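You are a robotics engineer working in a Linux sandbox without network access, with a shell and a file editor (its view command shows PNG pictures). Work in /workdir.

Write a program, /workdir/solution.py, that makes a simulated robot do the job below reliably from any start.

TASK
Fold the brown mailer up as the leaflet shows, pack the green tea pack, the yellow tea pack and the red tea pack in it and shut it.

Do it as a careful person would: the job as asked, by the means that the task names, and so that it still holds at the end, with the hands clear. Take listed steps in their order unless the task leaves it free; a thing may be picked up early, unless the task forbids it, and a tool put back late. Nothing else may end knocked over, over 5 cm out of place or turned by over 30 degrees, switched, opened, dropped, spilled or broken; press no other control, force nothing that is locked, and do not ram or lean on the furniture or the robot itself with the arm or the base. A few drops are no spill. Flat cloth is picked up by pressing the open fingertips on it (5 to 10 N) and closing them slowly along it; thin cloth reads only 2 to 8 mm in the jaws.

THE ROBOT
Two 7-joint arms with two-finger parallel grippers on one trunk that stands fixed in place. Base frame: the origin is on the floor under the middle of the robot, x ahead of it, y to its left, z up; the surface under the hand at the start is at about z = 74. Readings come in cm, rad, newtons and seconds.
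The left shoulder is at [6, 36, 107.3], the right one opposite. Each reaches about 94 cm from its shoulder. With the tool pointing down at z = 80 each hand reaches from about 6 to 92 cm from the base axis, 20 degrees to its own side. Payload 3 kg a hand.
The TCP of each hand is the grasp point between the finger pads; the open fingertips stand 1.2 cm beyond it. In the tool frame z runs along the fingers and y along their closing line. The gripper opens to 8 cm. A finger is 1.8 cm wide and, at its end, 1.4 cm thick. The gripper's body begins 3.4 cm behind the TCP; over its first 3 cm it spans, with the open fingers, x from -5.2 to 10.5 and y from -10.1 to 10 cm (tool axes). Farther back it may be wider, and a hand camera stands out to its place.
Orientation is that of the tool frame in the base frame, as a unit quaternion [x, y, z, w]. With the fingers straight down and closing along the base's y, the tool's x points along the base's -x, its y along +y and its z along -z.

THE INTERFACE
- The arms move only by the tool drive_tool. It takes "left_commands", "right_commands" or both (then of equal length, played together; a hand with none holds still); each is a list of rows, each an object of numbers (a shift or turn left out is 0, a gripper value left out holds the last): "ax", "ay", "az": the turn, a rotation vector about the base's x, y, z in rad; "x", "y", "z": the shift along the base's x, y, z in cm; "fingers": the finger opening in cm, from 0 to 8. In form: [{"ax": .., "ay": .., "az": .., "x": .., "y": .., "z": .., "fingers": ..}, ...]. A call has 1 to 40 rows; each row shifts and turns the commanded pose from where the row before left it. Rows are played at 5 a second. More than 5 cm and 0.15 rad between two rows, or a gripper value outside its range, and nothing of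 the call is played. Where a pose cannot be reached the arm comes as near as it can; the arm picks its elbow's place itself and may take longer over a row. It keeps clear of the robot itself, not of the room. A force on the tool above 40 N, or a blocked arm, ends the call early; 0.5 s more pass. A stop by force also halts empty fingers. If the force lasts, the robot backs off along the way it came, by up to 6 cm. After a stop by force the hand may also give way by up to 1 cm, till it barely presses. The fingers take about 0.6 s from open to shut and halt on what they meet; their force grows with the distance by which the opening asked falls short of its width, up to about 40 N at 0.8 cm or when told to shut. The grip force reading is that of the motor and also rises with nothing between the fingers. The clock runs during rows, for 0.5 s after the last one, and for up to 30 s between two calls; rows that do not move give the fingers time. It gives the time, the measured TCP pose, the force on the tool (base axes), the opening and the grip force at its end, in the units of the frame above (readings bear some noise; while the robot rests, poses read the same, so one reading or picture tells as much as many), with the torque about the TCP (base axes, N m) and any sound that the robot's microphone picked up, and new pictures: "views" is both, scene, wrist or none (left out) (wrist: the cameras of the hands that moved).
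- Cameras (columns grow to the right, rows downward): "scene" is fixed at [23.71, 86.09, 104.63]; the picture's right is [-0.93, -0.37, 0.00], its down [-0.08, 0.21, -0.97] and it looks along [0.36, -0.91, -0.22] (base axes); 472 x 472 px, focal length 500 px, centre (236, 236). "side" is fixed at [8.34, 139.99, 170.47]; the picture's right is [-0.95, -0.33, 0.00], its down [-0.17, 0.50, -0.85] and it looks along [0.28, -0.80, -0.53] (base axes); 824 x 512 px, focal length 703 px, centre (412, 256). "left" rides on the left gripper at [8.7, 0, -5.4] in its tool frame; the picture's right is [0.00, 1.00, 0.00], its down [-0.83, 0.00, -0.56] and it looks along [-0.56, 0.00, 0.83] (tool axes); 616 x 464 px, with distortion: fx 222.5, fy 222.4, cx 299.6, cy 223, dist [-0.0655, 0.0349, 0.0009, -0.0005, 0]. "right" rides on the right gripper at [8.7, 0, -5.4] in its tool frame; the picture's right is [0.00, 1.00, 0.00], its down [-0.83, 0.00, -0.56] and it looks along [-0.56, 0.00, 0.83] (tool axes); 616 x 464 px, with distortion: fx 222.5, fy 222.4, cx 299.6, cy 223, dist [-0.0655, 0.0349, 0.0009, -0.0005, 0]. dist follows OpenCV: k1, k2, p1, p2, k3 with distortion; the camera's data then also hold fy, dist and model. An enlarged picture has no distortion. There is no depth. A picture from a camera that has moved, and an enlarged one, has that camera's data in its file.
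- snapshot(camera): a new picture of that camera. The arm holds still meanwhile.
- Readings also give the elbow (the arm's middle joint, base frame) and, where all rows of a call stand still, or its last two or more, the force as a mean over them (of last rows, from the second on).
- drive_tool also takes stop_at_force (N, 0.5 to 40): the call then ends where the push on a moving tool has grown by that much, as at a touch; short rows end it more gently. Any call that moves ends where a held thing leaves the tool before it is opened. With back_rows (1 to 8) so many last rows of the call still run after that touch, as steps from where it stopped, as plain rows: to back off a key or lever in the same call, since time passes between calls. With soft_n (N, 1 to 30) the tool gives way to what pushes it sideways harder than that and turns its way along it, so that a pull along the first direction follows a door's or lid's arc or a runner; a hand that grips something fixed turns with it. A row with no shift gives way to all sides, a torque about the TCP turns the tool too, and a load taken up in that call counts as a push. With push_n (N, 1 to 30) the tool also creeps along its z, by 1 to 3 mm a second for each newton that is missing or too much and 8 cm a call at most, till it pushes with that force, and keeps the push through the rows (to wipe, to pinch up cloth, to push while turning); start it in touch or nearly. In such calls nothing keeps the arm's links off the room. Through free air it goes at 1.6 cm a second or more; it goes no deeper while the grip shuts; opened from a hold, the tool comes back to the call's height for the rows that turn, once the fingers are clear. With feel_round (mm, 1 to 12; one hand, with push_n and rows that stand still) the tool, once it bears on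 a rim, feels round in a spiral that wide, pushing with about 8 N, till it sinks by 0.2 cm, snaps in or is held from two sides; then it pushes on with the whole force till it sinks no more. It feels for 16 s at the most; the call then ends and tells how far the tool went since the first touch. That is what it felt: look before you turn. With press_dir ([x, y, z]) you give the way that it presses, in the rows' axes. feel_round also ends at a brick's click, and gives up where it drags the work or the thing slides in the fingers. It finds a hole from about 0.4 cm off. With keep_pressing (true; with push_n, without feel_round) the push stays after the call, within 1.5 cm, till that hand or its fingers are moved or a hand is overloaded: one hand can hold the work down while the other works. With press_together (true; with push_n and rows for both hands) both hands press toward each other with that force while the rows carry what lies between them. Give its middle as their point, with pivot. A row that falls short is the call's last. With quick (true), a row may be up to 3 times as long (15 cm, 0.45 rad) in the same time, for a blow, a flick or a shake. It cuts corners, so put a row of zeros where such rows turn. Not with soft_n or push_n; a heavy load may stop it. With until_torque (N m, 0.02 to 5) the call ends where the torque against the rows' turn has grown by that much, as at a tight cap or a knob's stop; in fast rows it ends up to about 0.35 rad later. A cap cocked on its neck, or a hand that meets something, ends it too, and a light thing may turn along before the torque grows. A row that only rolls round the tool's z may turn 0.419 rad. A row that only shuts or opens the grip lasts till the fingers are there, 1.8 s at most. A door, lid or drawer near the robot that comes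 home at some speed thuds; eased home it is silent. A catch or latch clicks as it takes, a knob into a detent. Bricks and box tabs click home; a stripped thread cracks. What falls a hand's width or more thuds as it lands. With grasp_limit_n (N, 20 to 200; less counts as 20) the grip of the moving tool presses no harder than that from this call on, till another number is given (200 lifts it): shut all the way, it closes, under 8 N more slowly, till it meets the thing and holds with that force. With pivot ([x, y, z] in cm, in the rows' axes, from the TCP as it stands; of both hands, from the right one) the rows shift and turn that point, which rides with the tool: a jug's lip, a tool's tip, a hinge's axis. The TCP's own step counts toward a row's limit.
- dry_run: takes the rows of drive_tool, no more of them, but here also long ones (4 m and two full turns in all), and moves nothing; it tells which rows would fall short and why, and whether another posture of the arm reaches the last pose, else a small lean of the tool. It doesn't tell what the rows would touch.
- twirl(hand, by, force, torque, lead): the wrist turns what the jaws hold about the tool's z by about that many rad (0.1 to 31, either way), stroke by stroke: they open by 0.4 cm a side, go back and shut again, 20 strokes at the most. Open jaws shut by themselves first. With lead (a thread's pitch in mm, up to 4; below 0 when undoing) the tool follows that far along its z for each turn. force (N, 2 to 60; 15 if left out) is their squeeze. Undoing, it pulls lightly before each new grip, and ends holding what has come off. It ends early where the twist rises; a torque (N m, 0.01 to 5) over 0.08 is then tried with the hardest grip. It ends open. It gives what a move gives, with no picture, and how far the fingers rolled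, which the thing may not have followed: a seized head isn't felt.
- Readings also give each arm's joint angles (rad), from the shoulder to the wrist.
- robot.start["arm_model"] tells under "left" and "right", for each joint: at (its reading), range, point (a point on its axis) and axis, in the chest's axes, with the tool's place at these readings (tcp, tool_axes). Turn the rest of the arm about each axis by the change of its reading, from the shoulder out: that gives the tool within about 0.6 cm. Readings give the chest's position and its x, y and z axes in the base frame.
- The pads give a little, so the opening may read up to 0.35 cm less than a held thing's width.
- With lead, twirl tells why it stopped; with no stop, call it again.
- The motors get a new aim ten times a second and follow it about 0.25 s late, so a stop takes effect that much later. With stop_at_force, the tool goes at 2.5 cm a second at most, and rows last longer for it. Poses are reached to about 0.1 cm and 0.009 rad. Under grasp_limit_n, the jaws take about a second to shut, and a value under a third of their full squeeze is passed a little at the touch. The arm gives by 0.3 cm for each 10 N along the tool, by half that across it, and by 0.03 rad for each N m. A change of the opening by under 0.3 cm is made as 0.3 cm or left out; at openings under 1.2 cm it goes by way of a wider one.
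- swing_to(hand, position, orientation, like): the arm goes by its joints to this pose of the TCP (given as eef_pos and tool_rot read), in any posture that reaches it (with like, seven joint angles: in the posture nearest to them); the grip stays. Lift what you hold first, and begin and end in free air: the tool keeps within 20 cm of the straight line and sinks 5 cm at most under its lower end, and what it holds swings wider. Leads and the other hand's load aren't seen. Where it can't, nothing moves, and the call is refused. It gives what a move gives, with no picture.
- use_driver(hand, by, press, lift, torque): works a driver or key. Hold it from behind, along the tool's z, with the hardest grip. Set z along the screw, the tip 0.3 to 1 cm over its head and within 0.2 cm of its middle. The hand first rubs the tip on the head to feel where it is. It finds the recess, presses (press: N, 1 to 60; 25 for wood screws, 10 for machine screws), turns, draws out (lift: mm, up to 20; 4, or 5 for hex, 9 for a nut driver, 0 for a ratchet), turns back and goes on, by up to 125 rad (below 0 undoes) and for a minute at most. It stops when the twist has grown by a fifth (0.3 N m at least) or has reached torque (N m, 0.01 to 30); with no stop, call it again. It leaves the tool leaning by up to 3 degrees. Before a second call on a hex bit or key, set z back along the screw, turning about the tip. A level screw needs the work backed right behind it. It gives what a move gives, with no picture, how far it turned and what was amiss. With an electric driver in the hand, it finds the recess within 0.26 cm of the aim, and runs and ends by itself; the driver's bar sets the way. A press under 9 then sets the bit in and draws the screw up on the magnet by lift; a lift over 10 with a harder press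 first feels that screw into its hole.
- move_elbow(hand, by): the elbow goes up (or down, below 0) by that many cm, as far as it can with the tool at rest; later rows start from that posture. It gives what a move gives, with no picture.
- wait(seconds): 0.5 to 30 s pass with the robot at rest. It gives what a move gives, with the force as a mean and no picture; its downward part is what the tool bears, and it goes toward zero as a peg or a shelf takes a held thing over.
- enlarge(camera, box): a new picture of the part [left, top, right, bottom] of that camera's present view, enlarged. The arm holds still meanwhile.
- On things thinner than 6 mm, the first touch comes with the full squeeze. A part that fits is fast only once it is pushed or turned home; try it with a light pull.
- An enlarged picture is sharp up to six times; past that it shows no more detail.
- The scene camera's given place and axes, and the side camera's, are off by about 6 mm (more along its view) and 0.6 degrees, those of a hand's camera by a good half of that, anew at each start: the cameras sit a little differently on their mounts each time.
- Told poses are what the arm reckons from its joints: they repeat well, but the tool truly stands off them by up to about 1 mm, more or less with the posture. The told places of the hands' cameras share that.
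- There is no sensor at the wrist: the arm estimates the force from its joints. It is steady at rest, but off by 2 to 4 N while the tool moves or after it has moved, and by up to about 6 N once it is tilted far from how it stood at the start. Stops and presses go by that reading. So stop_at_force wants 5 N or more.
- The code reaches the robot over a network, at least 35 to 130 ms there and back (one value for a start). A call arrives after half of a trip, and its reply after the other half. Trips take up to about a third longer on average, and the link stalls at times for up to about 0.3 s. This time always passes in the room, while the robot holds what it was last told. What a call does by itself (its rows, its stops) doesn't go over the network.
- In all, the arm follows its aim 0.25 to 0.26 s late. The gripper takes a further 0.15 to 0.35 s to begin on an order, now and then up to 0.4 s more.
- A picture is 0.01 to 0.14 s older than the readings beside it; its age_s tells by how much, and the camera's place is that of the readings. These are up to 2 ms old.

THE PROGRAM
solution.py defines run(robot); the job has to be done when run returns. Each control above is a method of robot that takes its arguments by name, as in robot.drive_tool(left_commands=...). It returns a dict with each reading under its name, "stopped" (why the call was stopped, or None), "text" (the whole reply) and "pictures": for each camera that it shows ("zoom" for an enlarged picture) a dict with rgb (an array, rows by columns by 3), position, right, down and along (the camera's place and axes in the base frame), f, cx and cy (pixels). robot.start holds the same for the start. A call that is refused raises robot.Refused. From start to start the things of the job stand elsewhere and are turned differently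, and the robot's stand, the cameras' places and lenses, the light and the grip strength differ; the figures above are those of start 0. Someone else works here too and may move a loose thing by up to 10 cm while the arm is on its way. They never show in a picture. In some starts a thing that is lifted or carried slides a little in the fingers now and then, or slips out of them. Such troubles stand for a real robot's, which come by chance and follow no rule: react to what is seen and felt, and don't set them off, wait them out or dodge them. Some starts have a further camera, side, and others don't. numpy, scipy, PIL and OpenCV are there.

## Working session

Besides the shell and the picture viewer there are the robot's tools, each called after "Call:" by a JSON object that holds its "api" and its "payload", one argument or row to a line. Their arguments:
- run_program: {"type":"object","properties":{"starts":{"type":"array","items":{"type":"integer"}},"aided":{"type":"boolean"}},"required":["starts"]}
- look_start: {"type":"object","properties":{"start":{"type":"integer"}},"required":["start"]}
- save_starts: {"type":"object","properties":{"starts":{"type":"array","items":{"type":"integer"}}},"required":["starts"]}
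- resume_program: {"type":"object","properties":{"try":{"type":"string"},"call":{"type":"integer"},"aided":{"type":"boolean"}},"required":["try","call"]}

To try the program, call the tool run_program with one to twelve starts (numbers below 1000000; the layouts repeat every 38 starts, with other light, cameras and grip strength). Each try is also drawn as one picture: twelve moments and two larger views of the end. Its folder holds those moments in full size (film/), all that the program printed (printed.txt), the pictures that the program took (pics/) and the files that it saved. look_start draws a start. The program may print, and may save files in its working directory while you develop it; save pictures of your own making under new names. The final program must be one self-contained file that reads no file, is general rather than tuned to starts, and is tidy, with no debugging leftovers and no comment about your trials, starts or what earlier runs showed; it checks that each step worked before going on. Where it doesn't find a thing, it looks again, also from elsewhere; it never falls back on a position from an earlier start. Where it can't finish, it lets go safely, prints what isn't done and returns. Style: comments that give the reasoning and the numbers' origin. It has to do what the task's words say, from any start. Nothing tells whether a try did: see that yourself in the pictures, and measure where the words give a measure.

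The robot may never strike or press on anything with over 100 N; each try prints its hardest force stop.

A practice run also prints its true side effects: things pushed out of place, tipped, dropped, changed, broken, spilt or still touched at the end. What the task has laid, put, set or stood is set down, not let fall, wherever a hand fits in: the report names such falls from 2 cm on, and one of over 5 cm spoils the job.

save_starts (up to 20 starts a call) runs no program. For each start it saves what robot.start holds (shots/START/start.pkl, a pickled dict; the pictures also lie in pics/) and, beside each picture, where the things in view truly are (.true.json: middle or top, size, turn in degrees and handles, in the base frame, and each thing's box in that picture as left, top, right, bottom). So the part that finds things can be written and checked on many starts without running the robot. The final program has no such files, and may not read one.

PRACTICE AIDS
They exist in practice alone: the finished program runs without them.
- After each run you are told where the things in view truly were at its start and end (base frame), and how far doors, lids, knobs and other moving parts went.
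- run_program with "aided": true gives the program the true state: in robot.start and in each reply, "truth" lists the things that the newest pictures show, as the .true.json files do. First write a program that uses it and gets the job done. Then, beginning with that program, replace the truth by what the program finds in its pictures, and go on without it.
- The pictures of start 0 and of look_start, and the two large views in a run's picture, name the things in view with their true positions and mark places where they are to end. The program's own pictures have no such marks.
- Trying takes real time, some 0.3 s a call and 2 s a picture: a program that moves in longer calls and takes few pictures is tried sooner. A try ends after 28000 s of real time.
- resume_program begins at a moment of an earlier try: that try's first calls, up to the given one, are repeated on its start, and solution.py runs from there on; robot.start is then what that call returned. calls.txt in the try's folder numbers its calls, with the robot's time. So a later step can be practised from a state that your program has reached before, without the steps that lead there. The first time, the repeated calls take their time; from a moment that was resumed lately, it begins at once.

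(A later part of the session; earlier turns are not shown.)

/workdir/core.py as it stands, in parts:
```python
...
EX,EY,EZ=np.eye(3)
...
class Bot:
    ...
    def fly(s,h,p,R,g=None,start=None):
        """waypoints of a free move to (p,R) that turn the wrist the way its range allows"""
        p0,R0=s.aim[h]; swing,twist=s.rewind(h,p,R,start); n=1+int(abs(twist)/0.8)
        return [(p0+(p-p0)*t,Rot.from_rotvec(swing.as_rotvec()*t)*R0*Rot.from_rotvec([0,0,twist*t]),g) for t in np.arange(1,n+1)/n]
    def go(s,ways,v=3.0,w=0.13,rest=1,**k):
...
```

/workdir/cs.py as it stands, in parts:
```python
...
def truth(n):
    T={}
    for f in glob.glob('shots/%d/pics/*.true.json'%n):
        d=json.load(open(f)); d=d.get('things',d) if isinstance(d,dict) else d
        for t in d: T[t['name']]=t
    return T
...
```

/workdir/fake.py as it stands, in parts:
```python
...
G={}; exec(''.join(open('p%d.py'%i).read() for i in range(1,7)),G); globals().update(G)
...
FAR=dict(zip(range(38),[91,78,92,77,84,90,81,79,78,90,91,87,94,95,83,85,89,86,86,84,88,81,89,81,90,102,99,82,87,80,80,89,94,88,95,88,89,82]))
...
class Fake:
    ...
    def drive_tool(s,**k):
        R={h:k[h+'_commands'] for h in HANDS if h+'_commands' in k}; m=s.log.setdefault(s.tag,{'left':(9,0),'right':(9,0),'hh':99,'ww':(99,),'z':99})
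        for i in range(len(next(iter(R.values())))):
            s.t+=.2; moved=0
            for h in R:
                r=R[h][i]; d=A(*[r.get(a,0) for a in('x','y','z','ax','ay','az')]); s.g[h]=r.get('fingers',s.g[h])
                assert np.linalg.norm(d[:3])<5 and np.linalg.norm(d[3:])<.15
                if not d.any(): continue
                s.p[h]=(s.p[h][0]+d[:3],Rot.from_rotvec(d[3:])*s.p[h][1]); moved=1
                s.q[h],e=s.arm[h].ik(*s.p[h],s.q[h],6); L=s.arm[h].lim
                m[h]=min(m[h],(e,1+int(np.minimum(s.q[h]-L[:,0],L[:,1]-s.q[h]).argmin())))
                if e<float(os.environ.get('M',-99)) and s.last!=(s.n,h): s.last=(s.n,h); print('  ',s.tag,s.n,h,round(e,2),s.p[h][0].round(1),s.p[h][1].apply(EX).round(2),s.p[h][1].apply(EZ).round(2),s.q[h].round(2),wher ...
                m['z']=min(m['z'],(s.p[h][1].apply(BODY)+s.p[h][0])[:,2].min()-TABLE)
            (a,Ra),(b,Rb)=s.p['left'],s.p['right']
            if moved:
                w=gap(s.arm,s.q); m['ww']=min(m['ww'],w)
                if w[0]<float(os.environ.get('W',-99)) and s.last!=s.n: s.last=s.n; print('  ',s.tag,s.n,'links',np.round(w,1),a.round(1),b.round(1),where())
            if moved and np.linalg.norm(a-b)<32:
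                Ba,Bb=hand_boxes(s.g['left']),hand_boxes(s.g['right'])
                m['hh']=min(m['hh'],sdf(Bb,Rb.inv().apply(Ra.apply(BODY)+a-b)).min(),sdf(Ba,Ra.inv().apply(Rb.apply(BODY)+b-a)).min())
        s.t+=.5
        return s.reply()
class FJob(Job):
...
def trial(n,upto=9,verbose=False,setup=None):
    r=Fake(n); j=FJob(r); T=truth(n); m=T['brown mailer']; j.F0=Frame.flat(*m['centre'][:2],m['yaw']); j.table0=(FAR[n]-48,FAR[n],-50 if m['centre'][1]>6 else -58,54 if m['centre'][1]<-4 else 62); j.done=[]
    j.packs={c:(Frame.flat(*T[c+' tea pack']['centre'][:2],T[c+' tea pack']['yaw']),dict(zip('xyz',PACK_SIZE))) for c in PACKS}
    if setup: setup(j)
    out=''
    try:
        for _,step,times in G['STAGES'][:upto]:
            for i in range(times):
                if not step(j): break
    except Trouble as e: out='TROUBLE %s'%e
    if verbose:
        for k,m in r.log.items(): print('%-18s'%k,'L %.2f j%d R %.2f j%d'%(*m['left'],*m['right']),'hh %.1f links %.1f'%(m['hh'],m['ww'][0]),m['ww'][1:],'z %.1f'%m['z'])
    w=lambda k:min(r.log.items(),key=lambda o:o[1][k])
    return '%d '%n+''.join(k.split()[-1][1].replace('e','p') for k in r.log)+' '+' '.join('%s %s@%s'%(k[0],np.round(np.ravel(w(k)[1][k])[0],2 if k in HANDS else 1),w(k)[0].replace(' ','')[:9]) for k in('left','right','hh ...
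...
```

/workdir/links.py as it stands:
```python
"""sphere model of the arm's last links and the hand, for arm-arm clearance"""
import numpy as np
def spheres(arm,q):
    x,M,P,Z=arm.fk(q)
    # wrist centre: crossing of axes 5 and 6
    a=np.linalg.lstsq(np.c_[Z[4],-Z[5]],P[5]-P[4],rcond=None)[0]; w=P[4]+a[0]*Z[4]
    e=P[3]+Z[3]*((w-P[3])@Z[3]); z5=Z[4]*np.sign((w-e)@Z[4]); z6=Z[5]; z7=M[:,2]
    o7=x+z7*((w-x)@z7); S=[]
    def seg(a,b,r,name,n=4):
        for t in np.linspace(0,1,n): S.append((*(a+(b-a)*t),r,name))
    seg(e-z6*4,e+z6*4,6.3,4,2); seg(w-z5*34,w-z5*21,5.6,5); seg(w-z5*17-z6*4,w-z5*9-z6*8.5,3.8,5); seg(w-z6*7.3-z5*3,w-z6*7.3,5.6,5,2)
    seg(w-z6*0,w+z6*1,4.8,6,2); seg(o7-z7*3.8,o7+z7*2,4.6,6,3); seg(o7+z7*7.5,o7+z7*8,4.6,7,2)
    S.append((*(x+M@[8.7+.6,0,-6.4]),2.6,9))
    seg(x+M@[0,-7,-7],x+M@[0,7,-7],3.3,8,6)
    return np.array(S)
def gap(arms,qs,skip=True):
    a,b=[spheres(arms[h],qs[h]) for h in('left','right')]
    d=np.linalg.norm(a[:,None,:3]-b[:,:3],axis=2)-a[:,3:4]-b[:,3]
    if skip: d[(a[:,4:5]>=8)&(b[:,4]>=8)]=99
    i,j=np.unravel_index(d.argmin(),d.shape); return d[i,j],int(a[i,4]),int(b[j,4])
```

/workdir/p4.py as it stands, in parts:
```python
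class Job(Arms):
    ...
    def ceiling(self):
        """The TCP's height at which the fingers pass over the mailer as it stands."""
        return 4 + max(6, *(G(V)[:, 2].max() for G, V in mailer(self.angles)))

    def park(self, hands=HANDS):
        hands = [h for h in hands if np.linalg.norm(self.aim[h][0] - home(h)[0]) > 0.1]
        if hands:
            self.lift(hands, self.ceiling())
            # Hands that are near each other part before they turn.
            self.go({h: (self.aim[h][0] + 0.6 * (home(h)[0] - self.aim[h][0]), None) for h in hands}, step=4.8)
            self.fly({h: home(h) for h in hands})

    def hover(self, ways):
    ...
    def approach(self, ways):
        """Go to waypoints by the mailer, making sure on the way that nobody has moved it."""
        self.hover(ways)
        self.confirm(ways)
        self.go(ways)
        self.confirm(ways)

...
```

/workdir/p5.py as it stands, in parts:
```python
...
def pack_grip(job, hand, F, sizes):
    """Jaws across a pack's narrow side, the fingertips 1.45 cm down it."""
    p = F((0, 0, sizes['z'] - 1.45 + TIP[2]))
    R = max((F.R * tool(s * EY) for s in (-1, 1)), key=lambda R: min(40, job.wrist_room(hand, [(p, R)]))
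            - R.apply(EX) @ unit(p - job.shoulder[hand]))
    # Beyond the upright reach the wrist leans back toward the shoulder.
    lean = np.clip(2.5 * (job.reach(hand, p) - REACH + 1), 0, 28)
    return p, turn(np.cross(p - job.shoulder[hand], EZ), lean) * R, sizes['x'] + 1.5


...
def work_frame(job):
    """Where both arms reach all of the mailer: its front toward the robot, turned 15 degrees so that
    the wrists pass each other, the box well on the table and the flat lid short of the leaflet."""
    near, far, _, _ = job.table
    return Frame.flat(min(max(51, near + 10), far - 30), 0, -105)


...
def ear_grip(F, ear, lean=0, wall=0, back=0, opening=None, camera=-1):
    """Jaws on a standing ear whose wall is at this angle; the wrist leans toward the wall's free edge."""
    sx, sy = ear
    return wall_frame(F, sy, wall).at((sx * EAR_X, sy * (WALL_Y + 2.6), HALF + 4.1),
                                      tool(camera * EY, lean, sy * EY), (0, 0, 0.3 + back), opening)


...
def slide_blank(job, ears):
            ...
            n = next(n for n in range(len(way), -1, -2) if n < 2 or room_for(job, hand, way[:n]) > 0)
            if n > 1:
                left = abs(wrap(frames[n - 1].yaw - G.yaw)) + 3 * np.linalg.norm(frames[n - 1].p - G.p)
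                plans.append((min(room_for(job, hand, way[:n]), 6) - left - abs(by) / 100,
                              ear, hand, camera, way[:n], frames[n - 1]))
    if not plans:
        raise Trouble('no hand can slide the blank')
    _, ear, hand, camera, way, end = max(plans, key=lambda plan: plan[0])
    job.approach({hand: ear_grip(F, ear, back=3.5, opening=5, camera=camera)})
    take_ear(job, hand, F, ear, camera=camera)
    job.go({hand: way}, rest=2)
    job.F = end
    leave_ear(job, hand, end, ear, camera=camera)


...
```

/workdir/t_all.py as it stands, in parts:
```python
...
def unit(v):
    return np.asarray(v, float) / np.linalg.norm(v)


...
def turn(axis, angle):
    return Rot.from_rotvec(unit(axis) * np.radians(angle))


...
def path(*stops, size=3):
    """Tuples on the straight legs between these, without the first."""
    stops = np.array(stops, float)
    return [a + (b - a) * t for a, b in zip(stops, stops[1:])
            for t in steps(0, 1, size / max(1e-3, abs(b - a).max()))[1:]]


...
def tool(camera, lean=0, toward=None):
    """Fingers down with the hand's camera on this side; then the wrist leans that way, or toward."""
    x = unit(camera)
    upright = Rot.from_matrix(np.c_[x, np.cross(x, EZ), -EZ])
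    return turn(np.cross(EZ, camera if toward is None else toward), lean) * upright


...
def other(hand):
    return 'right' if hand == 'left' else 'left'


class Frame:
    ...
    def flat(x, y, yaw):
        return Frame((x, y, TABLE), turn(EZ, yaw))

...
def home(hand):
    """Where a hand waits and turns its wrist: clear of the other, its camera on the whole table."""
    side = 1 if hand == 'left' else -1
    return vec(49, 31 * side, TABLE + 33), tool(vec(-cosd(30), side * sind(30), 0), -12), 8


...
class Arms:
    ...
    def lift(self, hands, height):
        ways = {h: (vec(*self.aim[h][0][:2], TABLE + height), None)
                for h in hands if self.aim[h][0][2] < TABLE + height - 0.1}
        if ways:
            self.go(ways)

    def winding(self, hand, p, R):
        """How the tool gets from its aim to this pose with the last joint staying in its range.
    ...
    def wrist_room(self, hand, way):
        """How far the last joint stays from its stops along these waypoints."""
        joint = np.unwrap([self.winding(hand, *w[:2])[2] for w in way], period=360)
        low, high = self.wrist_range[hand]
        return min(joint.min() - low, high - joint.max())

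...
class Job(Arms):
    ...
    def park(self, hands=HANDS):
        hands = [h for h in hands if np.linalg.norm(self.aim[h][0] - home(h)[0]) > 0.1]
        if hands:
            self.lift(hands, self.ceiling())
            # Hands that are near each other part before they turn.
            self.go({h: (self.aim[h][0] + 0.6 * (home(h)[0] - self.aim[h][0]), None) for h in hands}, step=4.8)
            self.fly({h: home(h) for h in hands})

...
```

```bash
cd /workdir && python - <<'E'
def sub(f,a,b):
    s=open(f).read(); assert a in s,(f,a); open(f,'w').write(s.replace(a,b,1))
sub('p5.py','''    R = max((F.R * tool(s * EY) for s in (-1, 1)), key=lambda R: min(40, job.wrist_room(hand, [(p, R)]))
            - R.apply(EX) @ unit(p - job.shoulder[hand]))
''','''    R = max((F.R * tool(s * EY) for s in (-1, 1)),
            key=lambda R: min(40, job.wrist_room(hand, [(p, R)])) - abs(job.winding(hand, p, R)[1]) / 10)
''')
sub('p5.py','''Frame.flat(min(max(51, near + 10), far - 30), 0, -105)''','''Frame.flat(min(max(51, near + 7), far - 30), 0, -105)''')
sub('p5.py','''    job.approach({hand: ear_grip(F, ear, back=3.5, opening=5, camera=camera)})
    take_ear''','''    idle = home(other(hand))[0]
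    job.go({other(hand): (idle + 22 * np.sign(idle[1]) * EY, None)}, step=4.8)     # the way may cross the middle
    job.approach({hand: ear_grip(F, ear, back=3.5, opening=5, camera=camera)})
    take_ear''')
sub('p4.py','''        hands = [h for h in hands if np.linalg.norm(self.aim[h][0] - home(h)[0]) > 0.1]
        if hands:
            self.lift(hands, self.ceiling())
            # Hands that are near each other part before they turn.
            self.go({h: (self.aim[h][0] + 0.6 * (home(h)[0] - self.aim[h][0]), None) for h in hands}, step=4.8)
            self.fly({h: home(h) for h in hands})
''','''        hands = [h for h in hands if np.linalg.norm(self.aim[h][0] - home(h)[0]) > 0.5
                 or (self.aim[h][1] * home(h)[1].inv()).magnitude() > 0.05]
        if hands:
            self.lift(hands, self.ceiling())
            # Hands that are near each other part before they turn, and one that stood aside comes last.
            inner = [h for h in hands if abs(self.aim[h][0][1]) < abs(home(h)[0][1])] or hands
            self.go({h: (self.aim[h][0] + 0.6 * (home(h)[0] - self.aim[h][0]), None) for h in inner}, step=4.8)
            self.fly({h: home(h) for h in hands})
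''')
sub('fake.py',"FAR[n]-48,FAR[n]","min(51,FAR[n]-48),FAR[n]")
E
(M=0.1 W=2.5 python fake.py $(seq 0 18) > /tmp/a.txt &  M=0.1 W=2.5 python fake.py $(seq 19 37) > /tmp/b.txt; wait); grep -v "^ " /tmp/a.txt /tmp/b.txt -h | cut -c1-170
```

```text
0 tpppoloooaoooouuuootrh l 0.17@9raise_wa r -6.57@9raise_wa h 2.0@10roll_si w 2.7@10roll_si t670 n324 
1 tppoloooaoooouuuootrh l -10.23@8raise_wa r 0.04@14put_iny h 2.0@9roll_sid w -4.2@9roll_sid t642 n313 
2 toloooaoooouuuootrh l 0.17@6raise_wa r -6.58@6raise_wa h 2.0@7roll_sid w 2.7@7roll_sid t609 n287 
3 tpppoloooaoooouuuootrh l -10.12@9raise_wa r 0.16@9raise_wa h 2.0@10roll_si w -4.0@10roll_si t662 n326 
4 tppoloooaoooouuuootrh l 0.17@8raise_wa r -6.6@8raise_wa h 2.0@9roll_sid w 1.5@3fold_ear t663 n313 
5 tppoloooaoooouuuootrh l 0.17@8raise_wa r -6.58@8raise_wa h 2.0@9roll_sid w 2.7@9roll_sid t650 n313 
6 tpppooooaoooouuuootrh l -10.08@8raise_wa r -6.8@8raise_wa h 2.0@9roll_sid w -3.0@8raise_wa t647 n313 
7 tppoloooaoooouuuootrh l -10.21@8raise_wa r -8.02@8raise_wa h 2.0@9roll_sid w -3.1@8raise_wa t653 n313 
8 tpppoloooaoooouuuootrh l -10.27@9raise_wa r 0.09@16put_inr h 2.0@10roll_si w -4.2@10roll_si t661 n324 
9 tpppoloooaoooouuuootrh l 0.17@9raise_wa r -6.59@9raise_wa h 2.0@10roll_si w 2.7@10roll_si t679 n326 
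10 tppoloooaoooouuuootrh l -9.57@8raise_wa r -6.56@8raise_wa h 2.0@9roll_sid w -3.3@8raise_wa t655 n313 
11 tppoloooaoooouuuootrh l 0.17@8raise_wa r -6.57@8raise_wa h 2.0@9roll_sid w 2.7@9roll_sid t664 n313 
12 tpppoloooaoooouuuootrh l 0.2@9raise_wa r -4.98@9raise_wa h 2.0@10roll_si w 2.7@10roll_si t669 n326 
13 tppoloooaoooouuuootrh l 0.21@8raise_wa r -4.1@8raise_wa h 2.0@9roll_sid w 2.7@9roll_sid t646 n313 
14 tpoloooaoooouuuootrh l 0.17@7raise_wa r -6.6@7raise_wa h 2.0@8roll_sid w 2.7@8roll_sid t624 n300 
15 tpoloooaoooouuuootrh l 0.17@7raise_wa r -6.61@7raise_wa h 2.0@8roll_sid w 2.7@8roll_sid t638 n300 
16 tppoloooaoooouuuootrh l 0.17@8raise_wa r -6.54@8raise_wa h 2.0@9roll_sid w 2.7@9roll_sid t660 n311 
17 tppoloooaoooouuuootrh l 0.17@8raise_wa r -6.58@8raise_wa h 2.0@9roll_sid w 2.7@9roll_sid t648 n313 
18 tpoloooaoooouuuootrh l 0.17@7raise_wa r -6.59@7raise_wa h 2.0@8roll_sid w 2.7@8roll_sid t629 n300 
19 tppoloooaoooouuuootrh l 0.17@8raise_wa r -6.55@8raise_wa h 2.0@9roll_sid w 2.7@9roll_sid t656 n313 
20 tpoloooaoooouuuootrh l 0.17@7raise_wa r -6.61@7raise_wa h 2.0@8roll_sid w 2.7@8roll_sid t627 n300 
21 tppoloooaoooouuuootrh l 0.17@8raise_wa r -6.59@8raise_wa h 2.0@9roll_sid w 2.7@9roll_sid t645 n313 
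22 tppoloooaoooouuuootrh l 0.17@8raise_wa r -6.58@8raise_wa h 2.0@9roll_sid w 2.7@9roll_sid t648 n311 
23 tpppoloooaoooouuuootrh l 0.17@9raise_wa r -6.55@9raise_wa h 2.0@10roll_si w 2.7@10roll_si t669 n324 
24 tppoloooaoooouuuootrh l 0.17@8raise_wa r -6.59@8raise_wa h 2.0@9roll_sid w 2.7@9roll_sid t655 n313 
25 tpolloooaoooouuuootrh l -0.59@20shut_li r 0.0@8raise_wa h 2.0@9roll_sid w 2.7@9roll_sid t654 n311 
26 tpppoloooaoooouuuootrh l -0.6@21shut_li r -0.35@9raise_wa h 2.0@10roll_si w 2.7@10roll_si t673 n326 
27 tppoloooaoooouuuootrh l 0.17@8raise_wa r -6.55@8raise_wa h 2.0@9roll_sid w 2.7@9roll_sid t646 n311 
28 tppoloooaoooouuuootrh l 0.17@8raise_wa r -6.57@8raise_wa h 2.0@9roll_sid w 2.7@9roll_sid t646 n313 
29 tpppoloooaoooouuuootrh l -9.97@9raise_wa r -7.34@9raise_wa h 2.0@10roll_si w -3.2@9raise_wa t684 n326 
30 tpppoloooaoooouuuootrh l -9.95@9raise_wa r -7.34@9raise_wa h 2.0@10roll_si w -3.2@9raise_wa t669 n324 
31 tppoloooaoooouuuootrh l 0.17@8raise_wa r -6.56@8raise_wa h 2.0@9roll_sid w 2.7@9roll_sid t657 n313 
32 tppoloooaoooouuuootrh l 0.2@8raise_wa r -4.95@8raise_wa h 2.0@9roll_sid w 2.7@9roll_sid t644 n311 
33 tpppoloooaoooouuuootrh l 0.17@9raise_wa r -6.53@9raise_wa h 2.0@10roll_si w 2.7@10roll_si t683 n326 
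34 tpoloooaoooouuuootrh l 0.21@7raise_wa r -4.09@7raise_wa h 2.0@8roll_sid w 2.7@8roll_sid t634 n300 
35 tppoloooaoooouuuootrh l 0.17@8raise_wa r -6.54@8raise_wa h 2.0@9roll_sid w 2.7@9roll_sid t660 n312 
36 tpppoloooaoooouuuootrh l 0.17@9raise_wa r -6.57@9raise_wa h 2.0@10roll_si w 2.7@10roll_si t671 n326 
37 tpppoloooaoooouuuootrh l 0.17@9raise_wa r -6.59@9raise_wa h 2.0@10roll_si w 2.7@10roll_si t656 n324 
```

```bash
cd /workdir && for n in 2 1 26; do M=0.2 W=2.5 python fake.py $n | cut -c1-210 | sed 's/build_box:[0-9]* //' | head -14; done; grep -n "def raise_walls" <(cat p1.py p2.py p3.py p4.py p5.py p6.py)
```

```text
   6 raise_walls 81 right 0.05 [39.8 -8.6 85.9] [-0.9   0.24 -0.37] [ 0.36 -0.1  -0.93] [-0.43  0.2   1.08  2.62 -1.25  0.49  2.03] raise_walls:968 approach:567 hover:563 fly:321
   6 raise_walls 82 right -4.21 [39.  -6.6 81.8] [-0.9   0.24 -0.37] [ 0.36 -0.1  -0.93] [-0.11  0.34  0.8   2.54 -1.42  0.54  2.08] raise_walls:968 approach:569
   6 raise_walls 83 right -4.99 [39.4 -6.7 80.7] [-0.9   0.24 -0.37] [ 0.36 -0.1  -0.93] [-0.02  0.36  0.7   2.52 -1.46  0.53  2.08] raise_walls:969 take_ear:891
   6 raise_walls 85 right -1.88 [40.6 -7.  78.7] [-0.92  0.25 -0.3 ] [ 0.29 -0.08 -0.95] [ 0.11  0.41  0.51  2.48 -1.38  0.42  2.08] raise_walls:970
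   6 raise_walls 88 left 0.2 [ 47.6  25.8 101.3] [0.26 0.97 0.  ] [ 0.41 -0.11 -0.91] [ 0.36 -0.43 -0.15  2.84 -0.13  0.3  -1.5 ] raise_walls:972 hover:563 fly:321
2 toloooaoooouuuootrh l 0.17@6raise_wa r -6.58@6raise_wa h 2.0@7roll_sid w 2.7@7roll_sid t609 n287 
   8 raise_walls 107 right 0.19 [ 43.6 -20.8  97.4] [-0.9   0.24 -0.37] [ 0.36 -0.1  -0.93] [ 0.07 -0.41  0.37  2.85 -0.27  0.39  0.94] raise_walls:968 approach:567 hover:563 fly:321
   8 raise_walls 114 left 0.18 [ 46.9  25.8 101.3] [0.26 0.97 0.  ] [ 0.41 -0.11 -0.91] [ 0.34 -0.46 -0.13  2.86 -0.12  0.3  -1.51] raise_walls:972 hover:563 fly:321
   8 raise_walls 116 left 0.18 [41.4 10.1 80.8] [0.26 0.97 0.  ] [ 0.41 -0.11 -0.91] [-1.57 -0.54  2.16  2.72 -0.66 -0.39 -0.4 ] raise_walls:974
   8 raise_walls 116 links [2.4 5.  5. ] [42.2  9.9 79.1] [42.6 -8.4 78.4] raise_walls:974
   8 raise_walls 116 left 0.11 [42.6  9.8 78.2] [0.26 0.97 0.  ] [ 0.41 -0.11 -0.91] [-1.64 -0.68  2.22  2.65 -0.71 -0.47 -0.31] raise_walls:974
   8 raise_walls 116 links [1.4 5.  5. ] [42.6  9.8 78.2] [42.6 -8.4 78.4] raise_walls:974
   8 raise_walls 116 left 0.09 [43.   9.7 77.3] [0.26 0.97 0.  ] [ 0.41 -0.11 -0.91] [-1.66 -0.72  2.24  2.62 -0.7  -0.49 -0.29] raise_walls:974
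   8 raise_walls 116 links [0.2 5.  5. ] [43.   9.7 77.3] [42.6 -8.4 78.4] raise_walls:974
   8 raise_walls 116 left 0.07 [43.4  9.6 76.4] [0.26 0.97 0.  ] [ 0.41 -0.11 -0.91] [-1.68 -0.75  2.26  2.6  -0.7  -0.5  -0.28] raise_walls:974
   8 raise_walls 116 links [-0.9  5.   5. ] [43.4  9.6 76.4] [42.6 -8.4 78.4] raise_walls:974
   8 raise_walls 119 links [-0.9  5.   5. ] [43.4  9.6 76.4] [43.5 -8.6 79.4] raise_walls:976 leave_ear:897
   8 raise_walls 120 links [-1.  5.  5.] [43.4  9.6 76.4] [45.3 -9.1 83.5] raise_walls:977 lift:283
   8 raise_walls 121 left 0.17 [43.5  9.5 76.5] [0.26 0.97 0.  ] [ 0.35 -0.09 -0.93] [-1.79 -0.67  2.33  2.56 -0.85 -0.4  -0.23] raise_walls:978
   8 raise_walls 121 links [1.9 5.  5. ] [43.5  9.5 76.5] [45.3 -9.1 88. ] raise_walls:978
   9 raise_walls 120 right 0.12 [46.  -6.6 84. ] [-0.9   0.24 -0.37] [ 0.36 -0.1  -0.93] [ 0.09  0.31  0.52  2.43 -1.22  0.46  1.96] raise_walls:968 approach:567 hover:563 fly:321
   9 raise_walls 121 right 0.05 [46.  -6.6 81.8] [-0.9   0.24 -0.37] [ 0.36 -0.1  -0.93] [ 0.18  0.37  0.42  2.4  -1.3   0.44  2.03] raise_walls:968 approach:569
   9 raise_walls 122 right 0.03 [46.4 -6.7 80.7] [-0.9   0.24 -0.37] [ 0.36 -0.1  -0.93] [ 0.24  0.39  0.35  2.38 -1.32  0.42  2.05] raise_walls:969 take_ear:891
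   21 shut_lid 315 left -0.6 [65.5 -2.  98.5] [ 0.26  0.97 -0.  ] [-0.42  0.11 -0.9 ] [ 0.47  1.14  0.21  0.47 -0.05  1.98 -1.24] close_next:1226 shut_lid:1193 approach:567 hover:563 fly:321
   21 shut_lid 316 left -0.36 [65.5 -2.  96.8] [ 0.26  0.97 -0.  ] [-0.42  0.11 -0.9 ] [ 0.47  1.11  0.17  0.55 -0.02  1.92 -1.25] close_next:1226 shut_lid:1193 approach:569
26 tpppoloooaoooouuuootrh l -0.6@21shut_li r -0.35@9raise_wa h 2.0@10roll_si w 2.7@10roll_si t673 n326 
961:def raise_walls(job):
```

```bash
cd /workdir && sed -i 's/ik(\*s.p\[h\],s.q\[h\],6)/ik(*s.p[h],s.q[h],8)/' fake.py && cat > f2.py <<'E'
from fake import *
import fake
def walls(cx,cy,yaw,steps=('build_box',),verbose=False):
    r=Fake(1); j=FJob(r); j.F=Frame.flat(cx,cy,yaw); j.angles={('ear',*e):90 for e in EARS}; j.park()
    j.angles['lid']=0
    for s in steps: G[s](j)
    return ' | '.join('%s L%.2f/%d R%.2f/%d w%.1f'%(k.split()[-1][:6],*m['left'],*m['right'],m['ww'][0]) for k,m in r.log.items() if k[0]in'12')
if __name__=='__main__':
    for a in sys.argv[1:]: print(a,walls(*eval(a)),flush=True)
E
python f2.py 57,0,-105 51,0,-105 47,0,-105 47,-6,-105 47,0,-95 47,-5,-100 47,0,-90 47,-8,-110; python - <<'E'
import sys; sys.path.insert(0,'/workdir')
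from cs import truth
for n in (1,3,8,25):
    T=truth(n); print([ (k,v.get('centre'),v.get('size'),v.get('yaw'),v.get('tilt')) for k,v in T.items() if 'now' not in v and 'pack' not in k])
E
```

```text
57,0,-105 raise_ L0.24/4 R0.28/4 w3.0 | roll_s L9.00/0 R0.50/4 w2.7
51,0,-105 raise_ L0.17/4 R0.21/4 w3.0 | roll_s L9.00/0 R0.30/4 w2.7
47,0,-105 raise_ L-8.63/3 R0.15/4 w-3.8 | roll_s L9.00/0 R0.19/4 w-6.0
47,-6,-105 raise_ L0.16/4 R0.08/4 w3.0 | roll_s L9.00/0 R0.15/4 w2.7
47,0,-95 raise_ L0.13/4 R0.13/4 w3.0 | roll_s L9.00/0 R0.30/4 w2.7
47,-5,-100 raise_ L0.15/4 R0.08/4 w3.0 | roll_s L9.00/0 R0.20/4 w2.7
47,0,-90 raise_ L0.14/4 R0.06/3 w2.4 | roll_s L9.00/0 R0.37/4 w2.7
47,-8,-110 raise_ L0.17/4 R0.08/4 w3.0 | roll_s L9.00/0 R0.08/4 w2.7
[('brown mailer', [47.0, -4.7, 74.1], [19.6, 11.8, 0.3], -88.0, 0), ('brown mailer inside', None, [15.2, 9.1], -88.0, None)]
[('brown mailer', [47.5, 0.8, 74.1], [19.6, 11.8, 0.3], -92.0, 0), ('brown mailer inside', None, [15.2, 9.1], -92.0, None)]
[('brown mailer', [42.9, 9.9, 74.1], [19.6, 11.8, 0.3], -97.0, 0), ('brown mailer inside', None, [15.2, 9.1], -97.0, None)]
[('brown mailer', [67.9, 4.2, 74.1], [19.6, 11.8, 0.3], 43.0, 0), ('brown mailer inside', None, [15.2, 9.1], 43.0, None)]
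```

View /workdir/start0/pics/000_side.png

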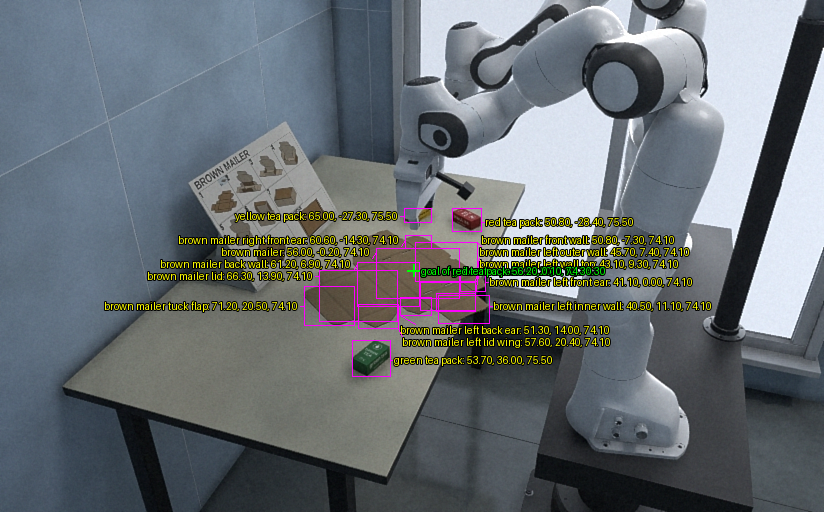

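```bash
cd /workdir
./mk dev && python -c "import ast;ast.parse(open('solution.py').read())"
```

```text
(no output)
```

Call:
{"api": "run_program", "payload": {
  "starts": [26,1],
  "aided": true
}}

```text
start 26: the program ran to its end; ended at 388 s after 228 calls; force stops 2, the hardest at 44 N; side effects: parcel right inner is still touched; picture: runs/064_start26/film.png
truly, at the start (base frame, cm): brown mailer middle [59.0, -10.0, 74.1], turned -91.0 degrees; green tea pack middle [79.3, 19.6, 75.5], turned -99.0 degrees; brown mailer inside top [59.4, -10.0, 74.3], turned -91.0 degrees; yellow tea pack middle [70.9, -37.1, 75.5], turned 90.0 degrees; red tea pack middle [87.6, -27.3, 75.5], turned 176.0 degrees; brown mailer left inner wall middle [59.3, 9.1, 74.1], turned to 0.0 degrees (shut 90.0, open 0.0); brown mailer left wall top middle [59.2, 5.9, 74.1], turned to 0.0 degrees (shut 90.0, open 0.0); brown mailer left front ear middle [50.5, 2.2, 74.1], turned to -0.0 degrees (shut 90.0, open 0.0); brown mailer left outer wall middle [59.2, 2.7, 74.1], turned to -0.0 degrees (shut 90.0, open 0.0); brown mailer left back ear middle [67.8, 2.0, 74.1], turned to 0.0 degrees (shut 90.0, open 0.0); brown mailer front wall middle [50.3, -9.9, 74.1], turned to -0.0 degrees (shut 90.0, open 0.0); brown mailer right front ear middle [50.2, -22.0, 74.1], turned to -0.0 degrees (shut 90.0, open 0.0); brown mailer right inner wall middle [58.8, -29.2, 74.1], turned to 0.0 degrees (shut 90.0, open 0.0); brown mailer right wall top middle [58.8, -26.0, 74.1], turned to 0.0 degrees (shut 90.0, open 0.0); brown mailer back wall middle [67.8, -10.1, 74.1], turned to -0.0 degrees (shut 90.0, open 0.0); brown mailer left lid wing middle [76.7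, 0.6, 74.1], turned to 0.0 degrees (shut 90.0, open 0.0)
truly, at the end (base frame, cm): brown mailer middle [58.1, 0.9, 75.2], turned -109.0 degrees; green tea pack middle [78.4, 27.2, 75.5], turned -99.0 degrees; brown mailer inside top [58.5, 0.8, 75.2], turned -109.0 degrees; yellow tea pack middle [72.8, -41.0, 75.5], turned 90.0 degrees; red tea pack middle [79.2, -49.9, 75.5], turned 176.0 degrees; brown mailer right inner wall middle [55.7, -10.0, 82.8], turned to 32.7 degrees (shut 90.0, open 0.0); brown mailer right wall top middle [54.7, -11.6, 80.3], turned to 38.7 degrees (shut 90.0, open 0.0); brown mailer right outer wall middle [54.7, -10.0, 77.6], turned to 57.5 degrees (shut 90.0, open 0.0); brown mailer front wall middle [51.0, 3.4, 78.5], turned to 46.3 degrees (shut 90.0, open 0.0); brown mailer left front ear middle [56.3, 11.8, 79.9], turned to 84.7 degrees (shut 90.0, open 0.0); brown mailer right front ear middle [50.1, -6.3, 79.9], turned to 90.0 degrees (shut 90.0, open 0.0); brown mailer right back ear middle [62.0, -10.4, 77.6], turned to 91.9 degrees (shut 90.0, open 0.0); brown mailer left outer wall middle [62.2, 13.0, 75.2], turned to 0.5 degrees (shut 90.0, open 0.0); brown mailer left wall top middle [63.3, 16.1, 75.2], turned to -0.0 degrees (shut 90.0, open 0.0); brown mailer back wall middle [66.1, -1.8, 75.3], turned to 32.0 degrees (shut 90.0, open 0.0); brown mailer left back ear middle [68.1, 7.4, 77.6], turned to 93.5 degrees (shut 90.0, open 0.0)
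truly, parts that move: brown mailer left inner wall turns from 90 (shut) to 0 (open) degrees: 0 at the start, 0 to 0.1 on the way, 0 at the end; brown mailer left wall top turns from 90 (shut) to 0 (open) degrees: 0 at the start, 0 to 0 on the way, -0 at the end; brown mailer left front ear turns from 90 (shut) to 0 (open) degrees: -0 at the start, -0 to 157.9 on the way, 84.7 at the end; brown mailer left outer wall turns from 90 (shut) to 0 (open) degrees: -0 at the start, -0 to 0.5 on the way, 0.5 at the end; brown mailer left back ear turns from 90 (shut) to 0 (open) degrees: 0 at the start, 0 to 161.4 on the way, 93.5 at the end; brown mailer front wall turns from 90 (shut) to 0 (open) degrees: -0 at the start, -0.5 to 80.8 on the way, 46.3 at the end; brown mailer right front ear turns from 90 (shut) to 0 (open) degrees: -0 at the start, -0 to 155.4 on the way, 90 at the end; brown mailer right inner wall turns from 90 (shut) to 0 (open) degrees: 0 at the start, -0.1 to 58.4 on the way, 32.7 at the end
stopped in row 5 (right hand): the force on the tool passed its limit at 40 N (the readings are from after the stop); the commanded pose is now the measured one; trying again
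stopped in row 9 (right hand): the force on the tool passed its limit at 44 N (the readings are from after the stop); the commanded pose is now the measured one; trying again
STOP 228 folding the walls a pose was out of reach

start 1: the program ran to its end; ended at 406 s after 225 calls; force stops 1, the hardest at 40 N; side effects: none; picture: runs/064_start1/film.png
truly, at the start (base frame, cm): brown mailer middle [47.0, -4.7, 74.1], turned -88.0 degrees; green tea pack middle [62.0, 18.1, 75.5], turned -130.0 degrees; brown mailer inside top [47.4, -4.7, 74.3], turned -88.0 degrees; yellow tea pack middle [37.3, -37.8, 75.5], turned -11.0 degrees; red tea pack middle [64.0, -23.4, 75.5], turned 84.0 degrees; brown mailer right inner wall middle [47.7, -23.8, 74.1], turned to 0.0 degrees (shut 90.0, open 0.0); brown mailer left lid wing middle [64.1, 6.8, 74.1], turned to 0.0 degrees (shut 90.0, open 0.0); brown mailer right wall top middle [47.6, -20.7, 74.1], turned to 0.0 degrees (shut 90.0, open 0.0); brown mailer left back ear middle [55.2, 7.8, 74.1], turned to 0.0 degrees (shut 90.0, open 0.0); brown mailer right front ear middle [38.8, -17.1, 74.1], turned to -0.0 degrees (shut 90.0, open 0.0); brown mailer right outer wall middle [47.5, -17.4, 74.1], turned to -0.0 degrees (shut 90.0, open 0.0); brown mailer left wall top middle [46.4, 11.3, 74.1], turned to 0.0 degrees (shut 90.0, open 0.0); brown mailer left inner wall middle [46.2, 14.5, 74.1], turned to 0.0 degrees (shut 90.0, open 0.0); brown mailer lid middle [64.4, -4.0, 74.1], turned to -0.0 degrees (shut 90.0, open 0.0); brown mailer left outer wall middle [46.5, 8.1, 74.1], turned to -0.0 degrees (shut 90.0, open 0.0); brown mailer back wall middle [55.8, -4.3, 74.1], turned to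 -0.0 degrees (shut 90.0, open 0.0)
truly, at the end (base frame, cm): brown mailer middle [48.1, -0.8, 74.1], turned -104.0 degrees; green tea pack middle [66.0, 27.9, 75.5], turned -130.0 degrees; brown mailer inside top [48.5, -0.9, 74.3], turned -104.0 degrees; yellow tea pack middle [37.3, -37.8, 75.5], turned -11.0 degrees; red tea pack middle [67.9, -32.2, 75.5], turned 84.0 degrees; brown mailer right lid wing middle [51.4, -12.8, 85.8], turned to 0.3 degrees (shut 90.0, open 0.0); brown mailer left lid wing middle [56.6, 8.2, 85.8], turned to 0.1 degrees (shut 90.0, open 0.0); brown mailer tuck flap middle [54.1, -2.3, 94.0], turned to -0.0 degrees (shut 90.0, open 0.0); brown mailer right wall top middle [45.8, -10.1, 80.0], turned to 89.6 degrees (shut 90.0, open 0.0); brown mailer left inner wall middle [52.7, 17.8, 74.3], turned to 0.0 degrees (shut 90.0, open 0.0); brown mailer lid middle [54.0, -2.3, 85.7], turned to -0.0 degrees (shut 90.0, open 0.0); brown mailer right back ear middle [49.1, -10.9, 77.0], turned to 89.5 degrees (shut 90.0, open 0.0); brown mailer left wall top middle [51.9, 14.7, 74.2], turned to -0.0 degrees (shut 90.0, open 0.0); brown mailer right outer wall middle [45.8, -10.4, 77.1], turned to 89.5 degrees (shut 90.0, open 0.0); brown mailer right inner wall middle [45.9, -9.7, 77.1], turned to 89.7 degrees (shut 90.0, open 0.0); brown mailer left front ear middle [47.1, 9.1, 76.9], turned to 91.4 degrees (shut 90.0, open 0.0)
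truly, parts that move: brown mailer right inner wall turns from 90 (shut) to 0 (open) degrees: 0 at the start, 0 to 110.9 on the way, 89.7 at the end; brown mailer left lid wing turns from 90 (shut) to 0 (open) degrees: 0 at the start, 0 to 0.2 on the way, 0.1 at the end; brown mailer right wall top turns from 90 (shut) to 0 (open) degrees: 0 at the start, 0 to 93 on the way, 89.6 at the end; brown mailer left back ear turns from 90 (shut) to 0 (open) degrees: 0 at the start, 0 to 161.2 on the way, 92.3 at the end; brown mailer right front ear turns from 90 (shut) to 0 (open) degrees: -0 at the start, -0 to 156.6 on the way, 89.5 at the end; brown mailer right outer wall turns from 90 (shut) to 0 (open) degrees: -0 at the start, -0 to 90.5 on the way, 89.5 at the end; brown mailer left wall top turns from 90 (shut) to 0 (open) degrees: 0 at the start, 0 to 0 on the way, -0 at the end; brown mailer left inner wall turns from 90 (shut) to 0 (open) degrees: 0 at the start, 0 to 0.1 on the way, 0 at the end
stopped in row 5 (left hand): the force on the tool passed its limit at 40 N (the readings are from after the stop); the commanded pose is now the measured one; trying again
a pose was out of reach; trying again
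STOP 225 folding the walls a pose was out of reach
```

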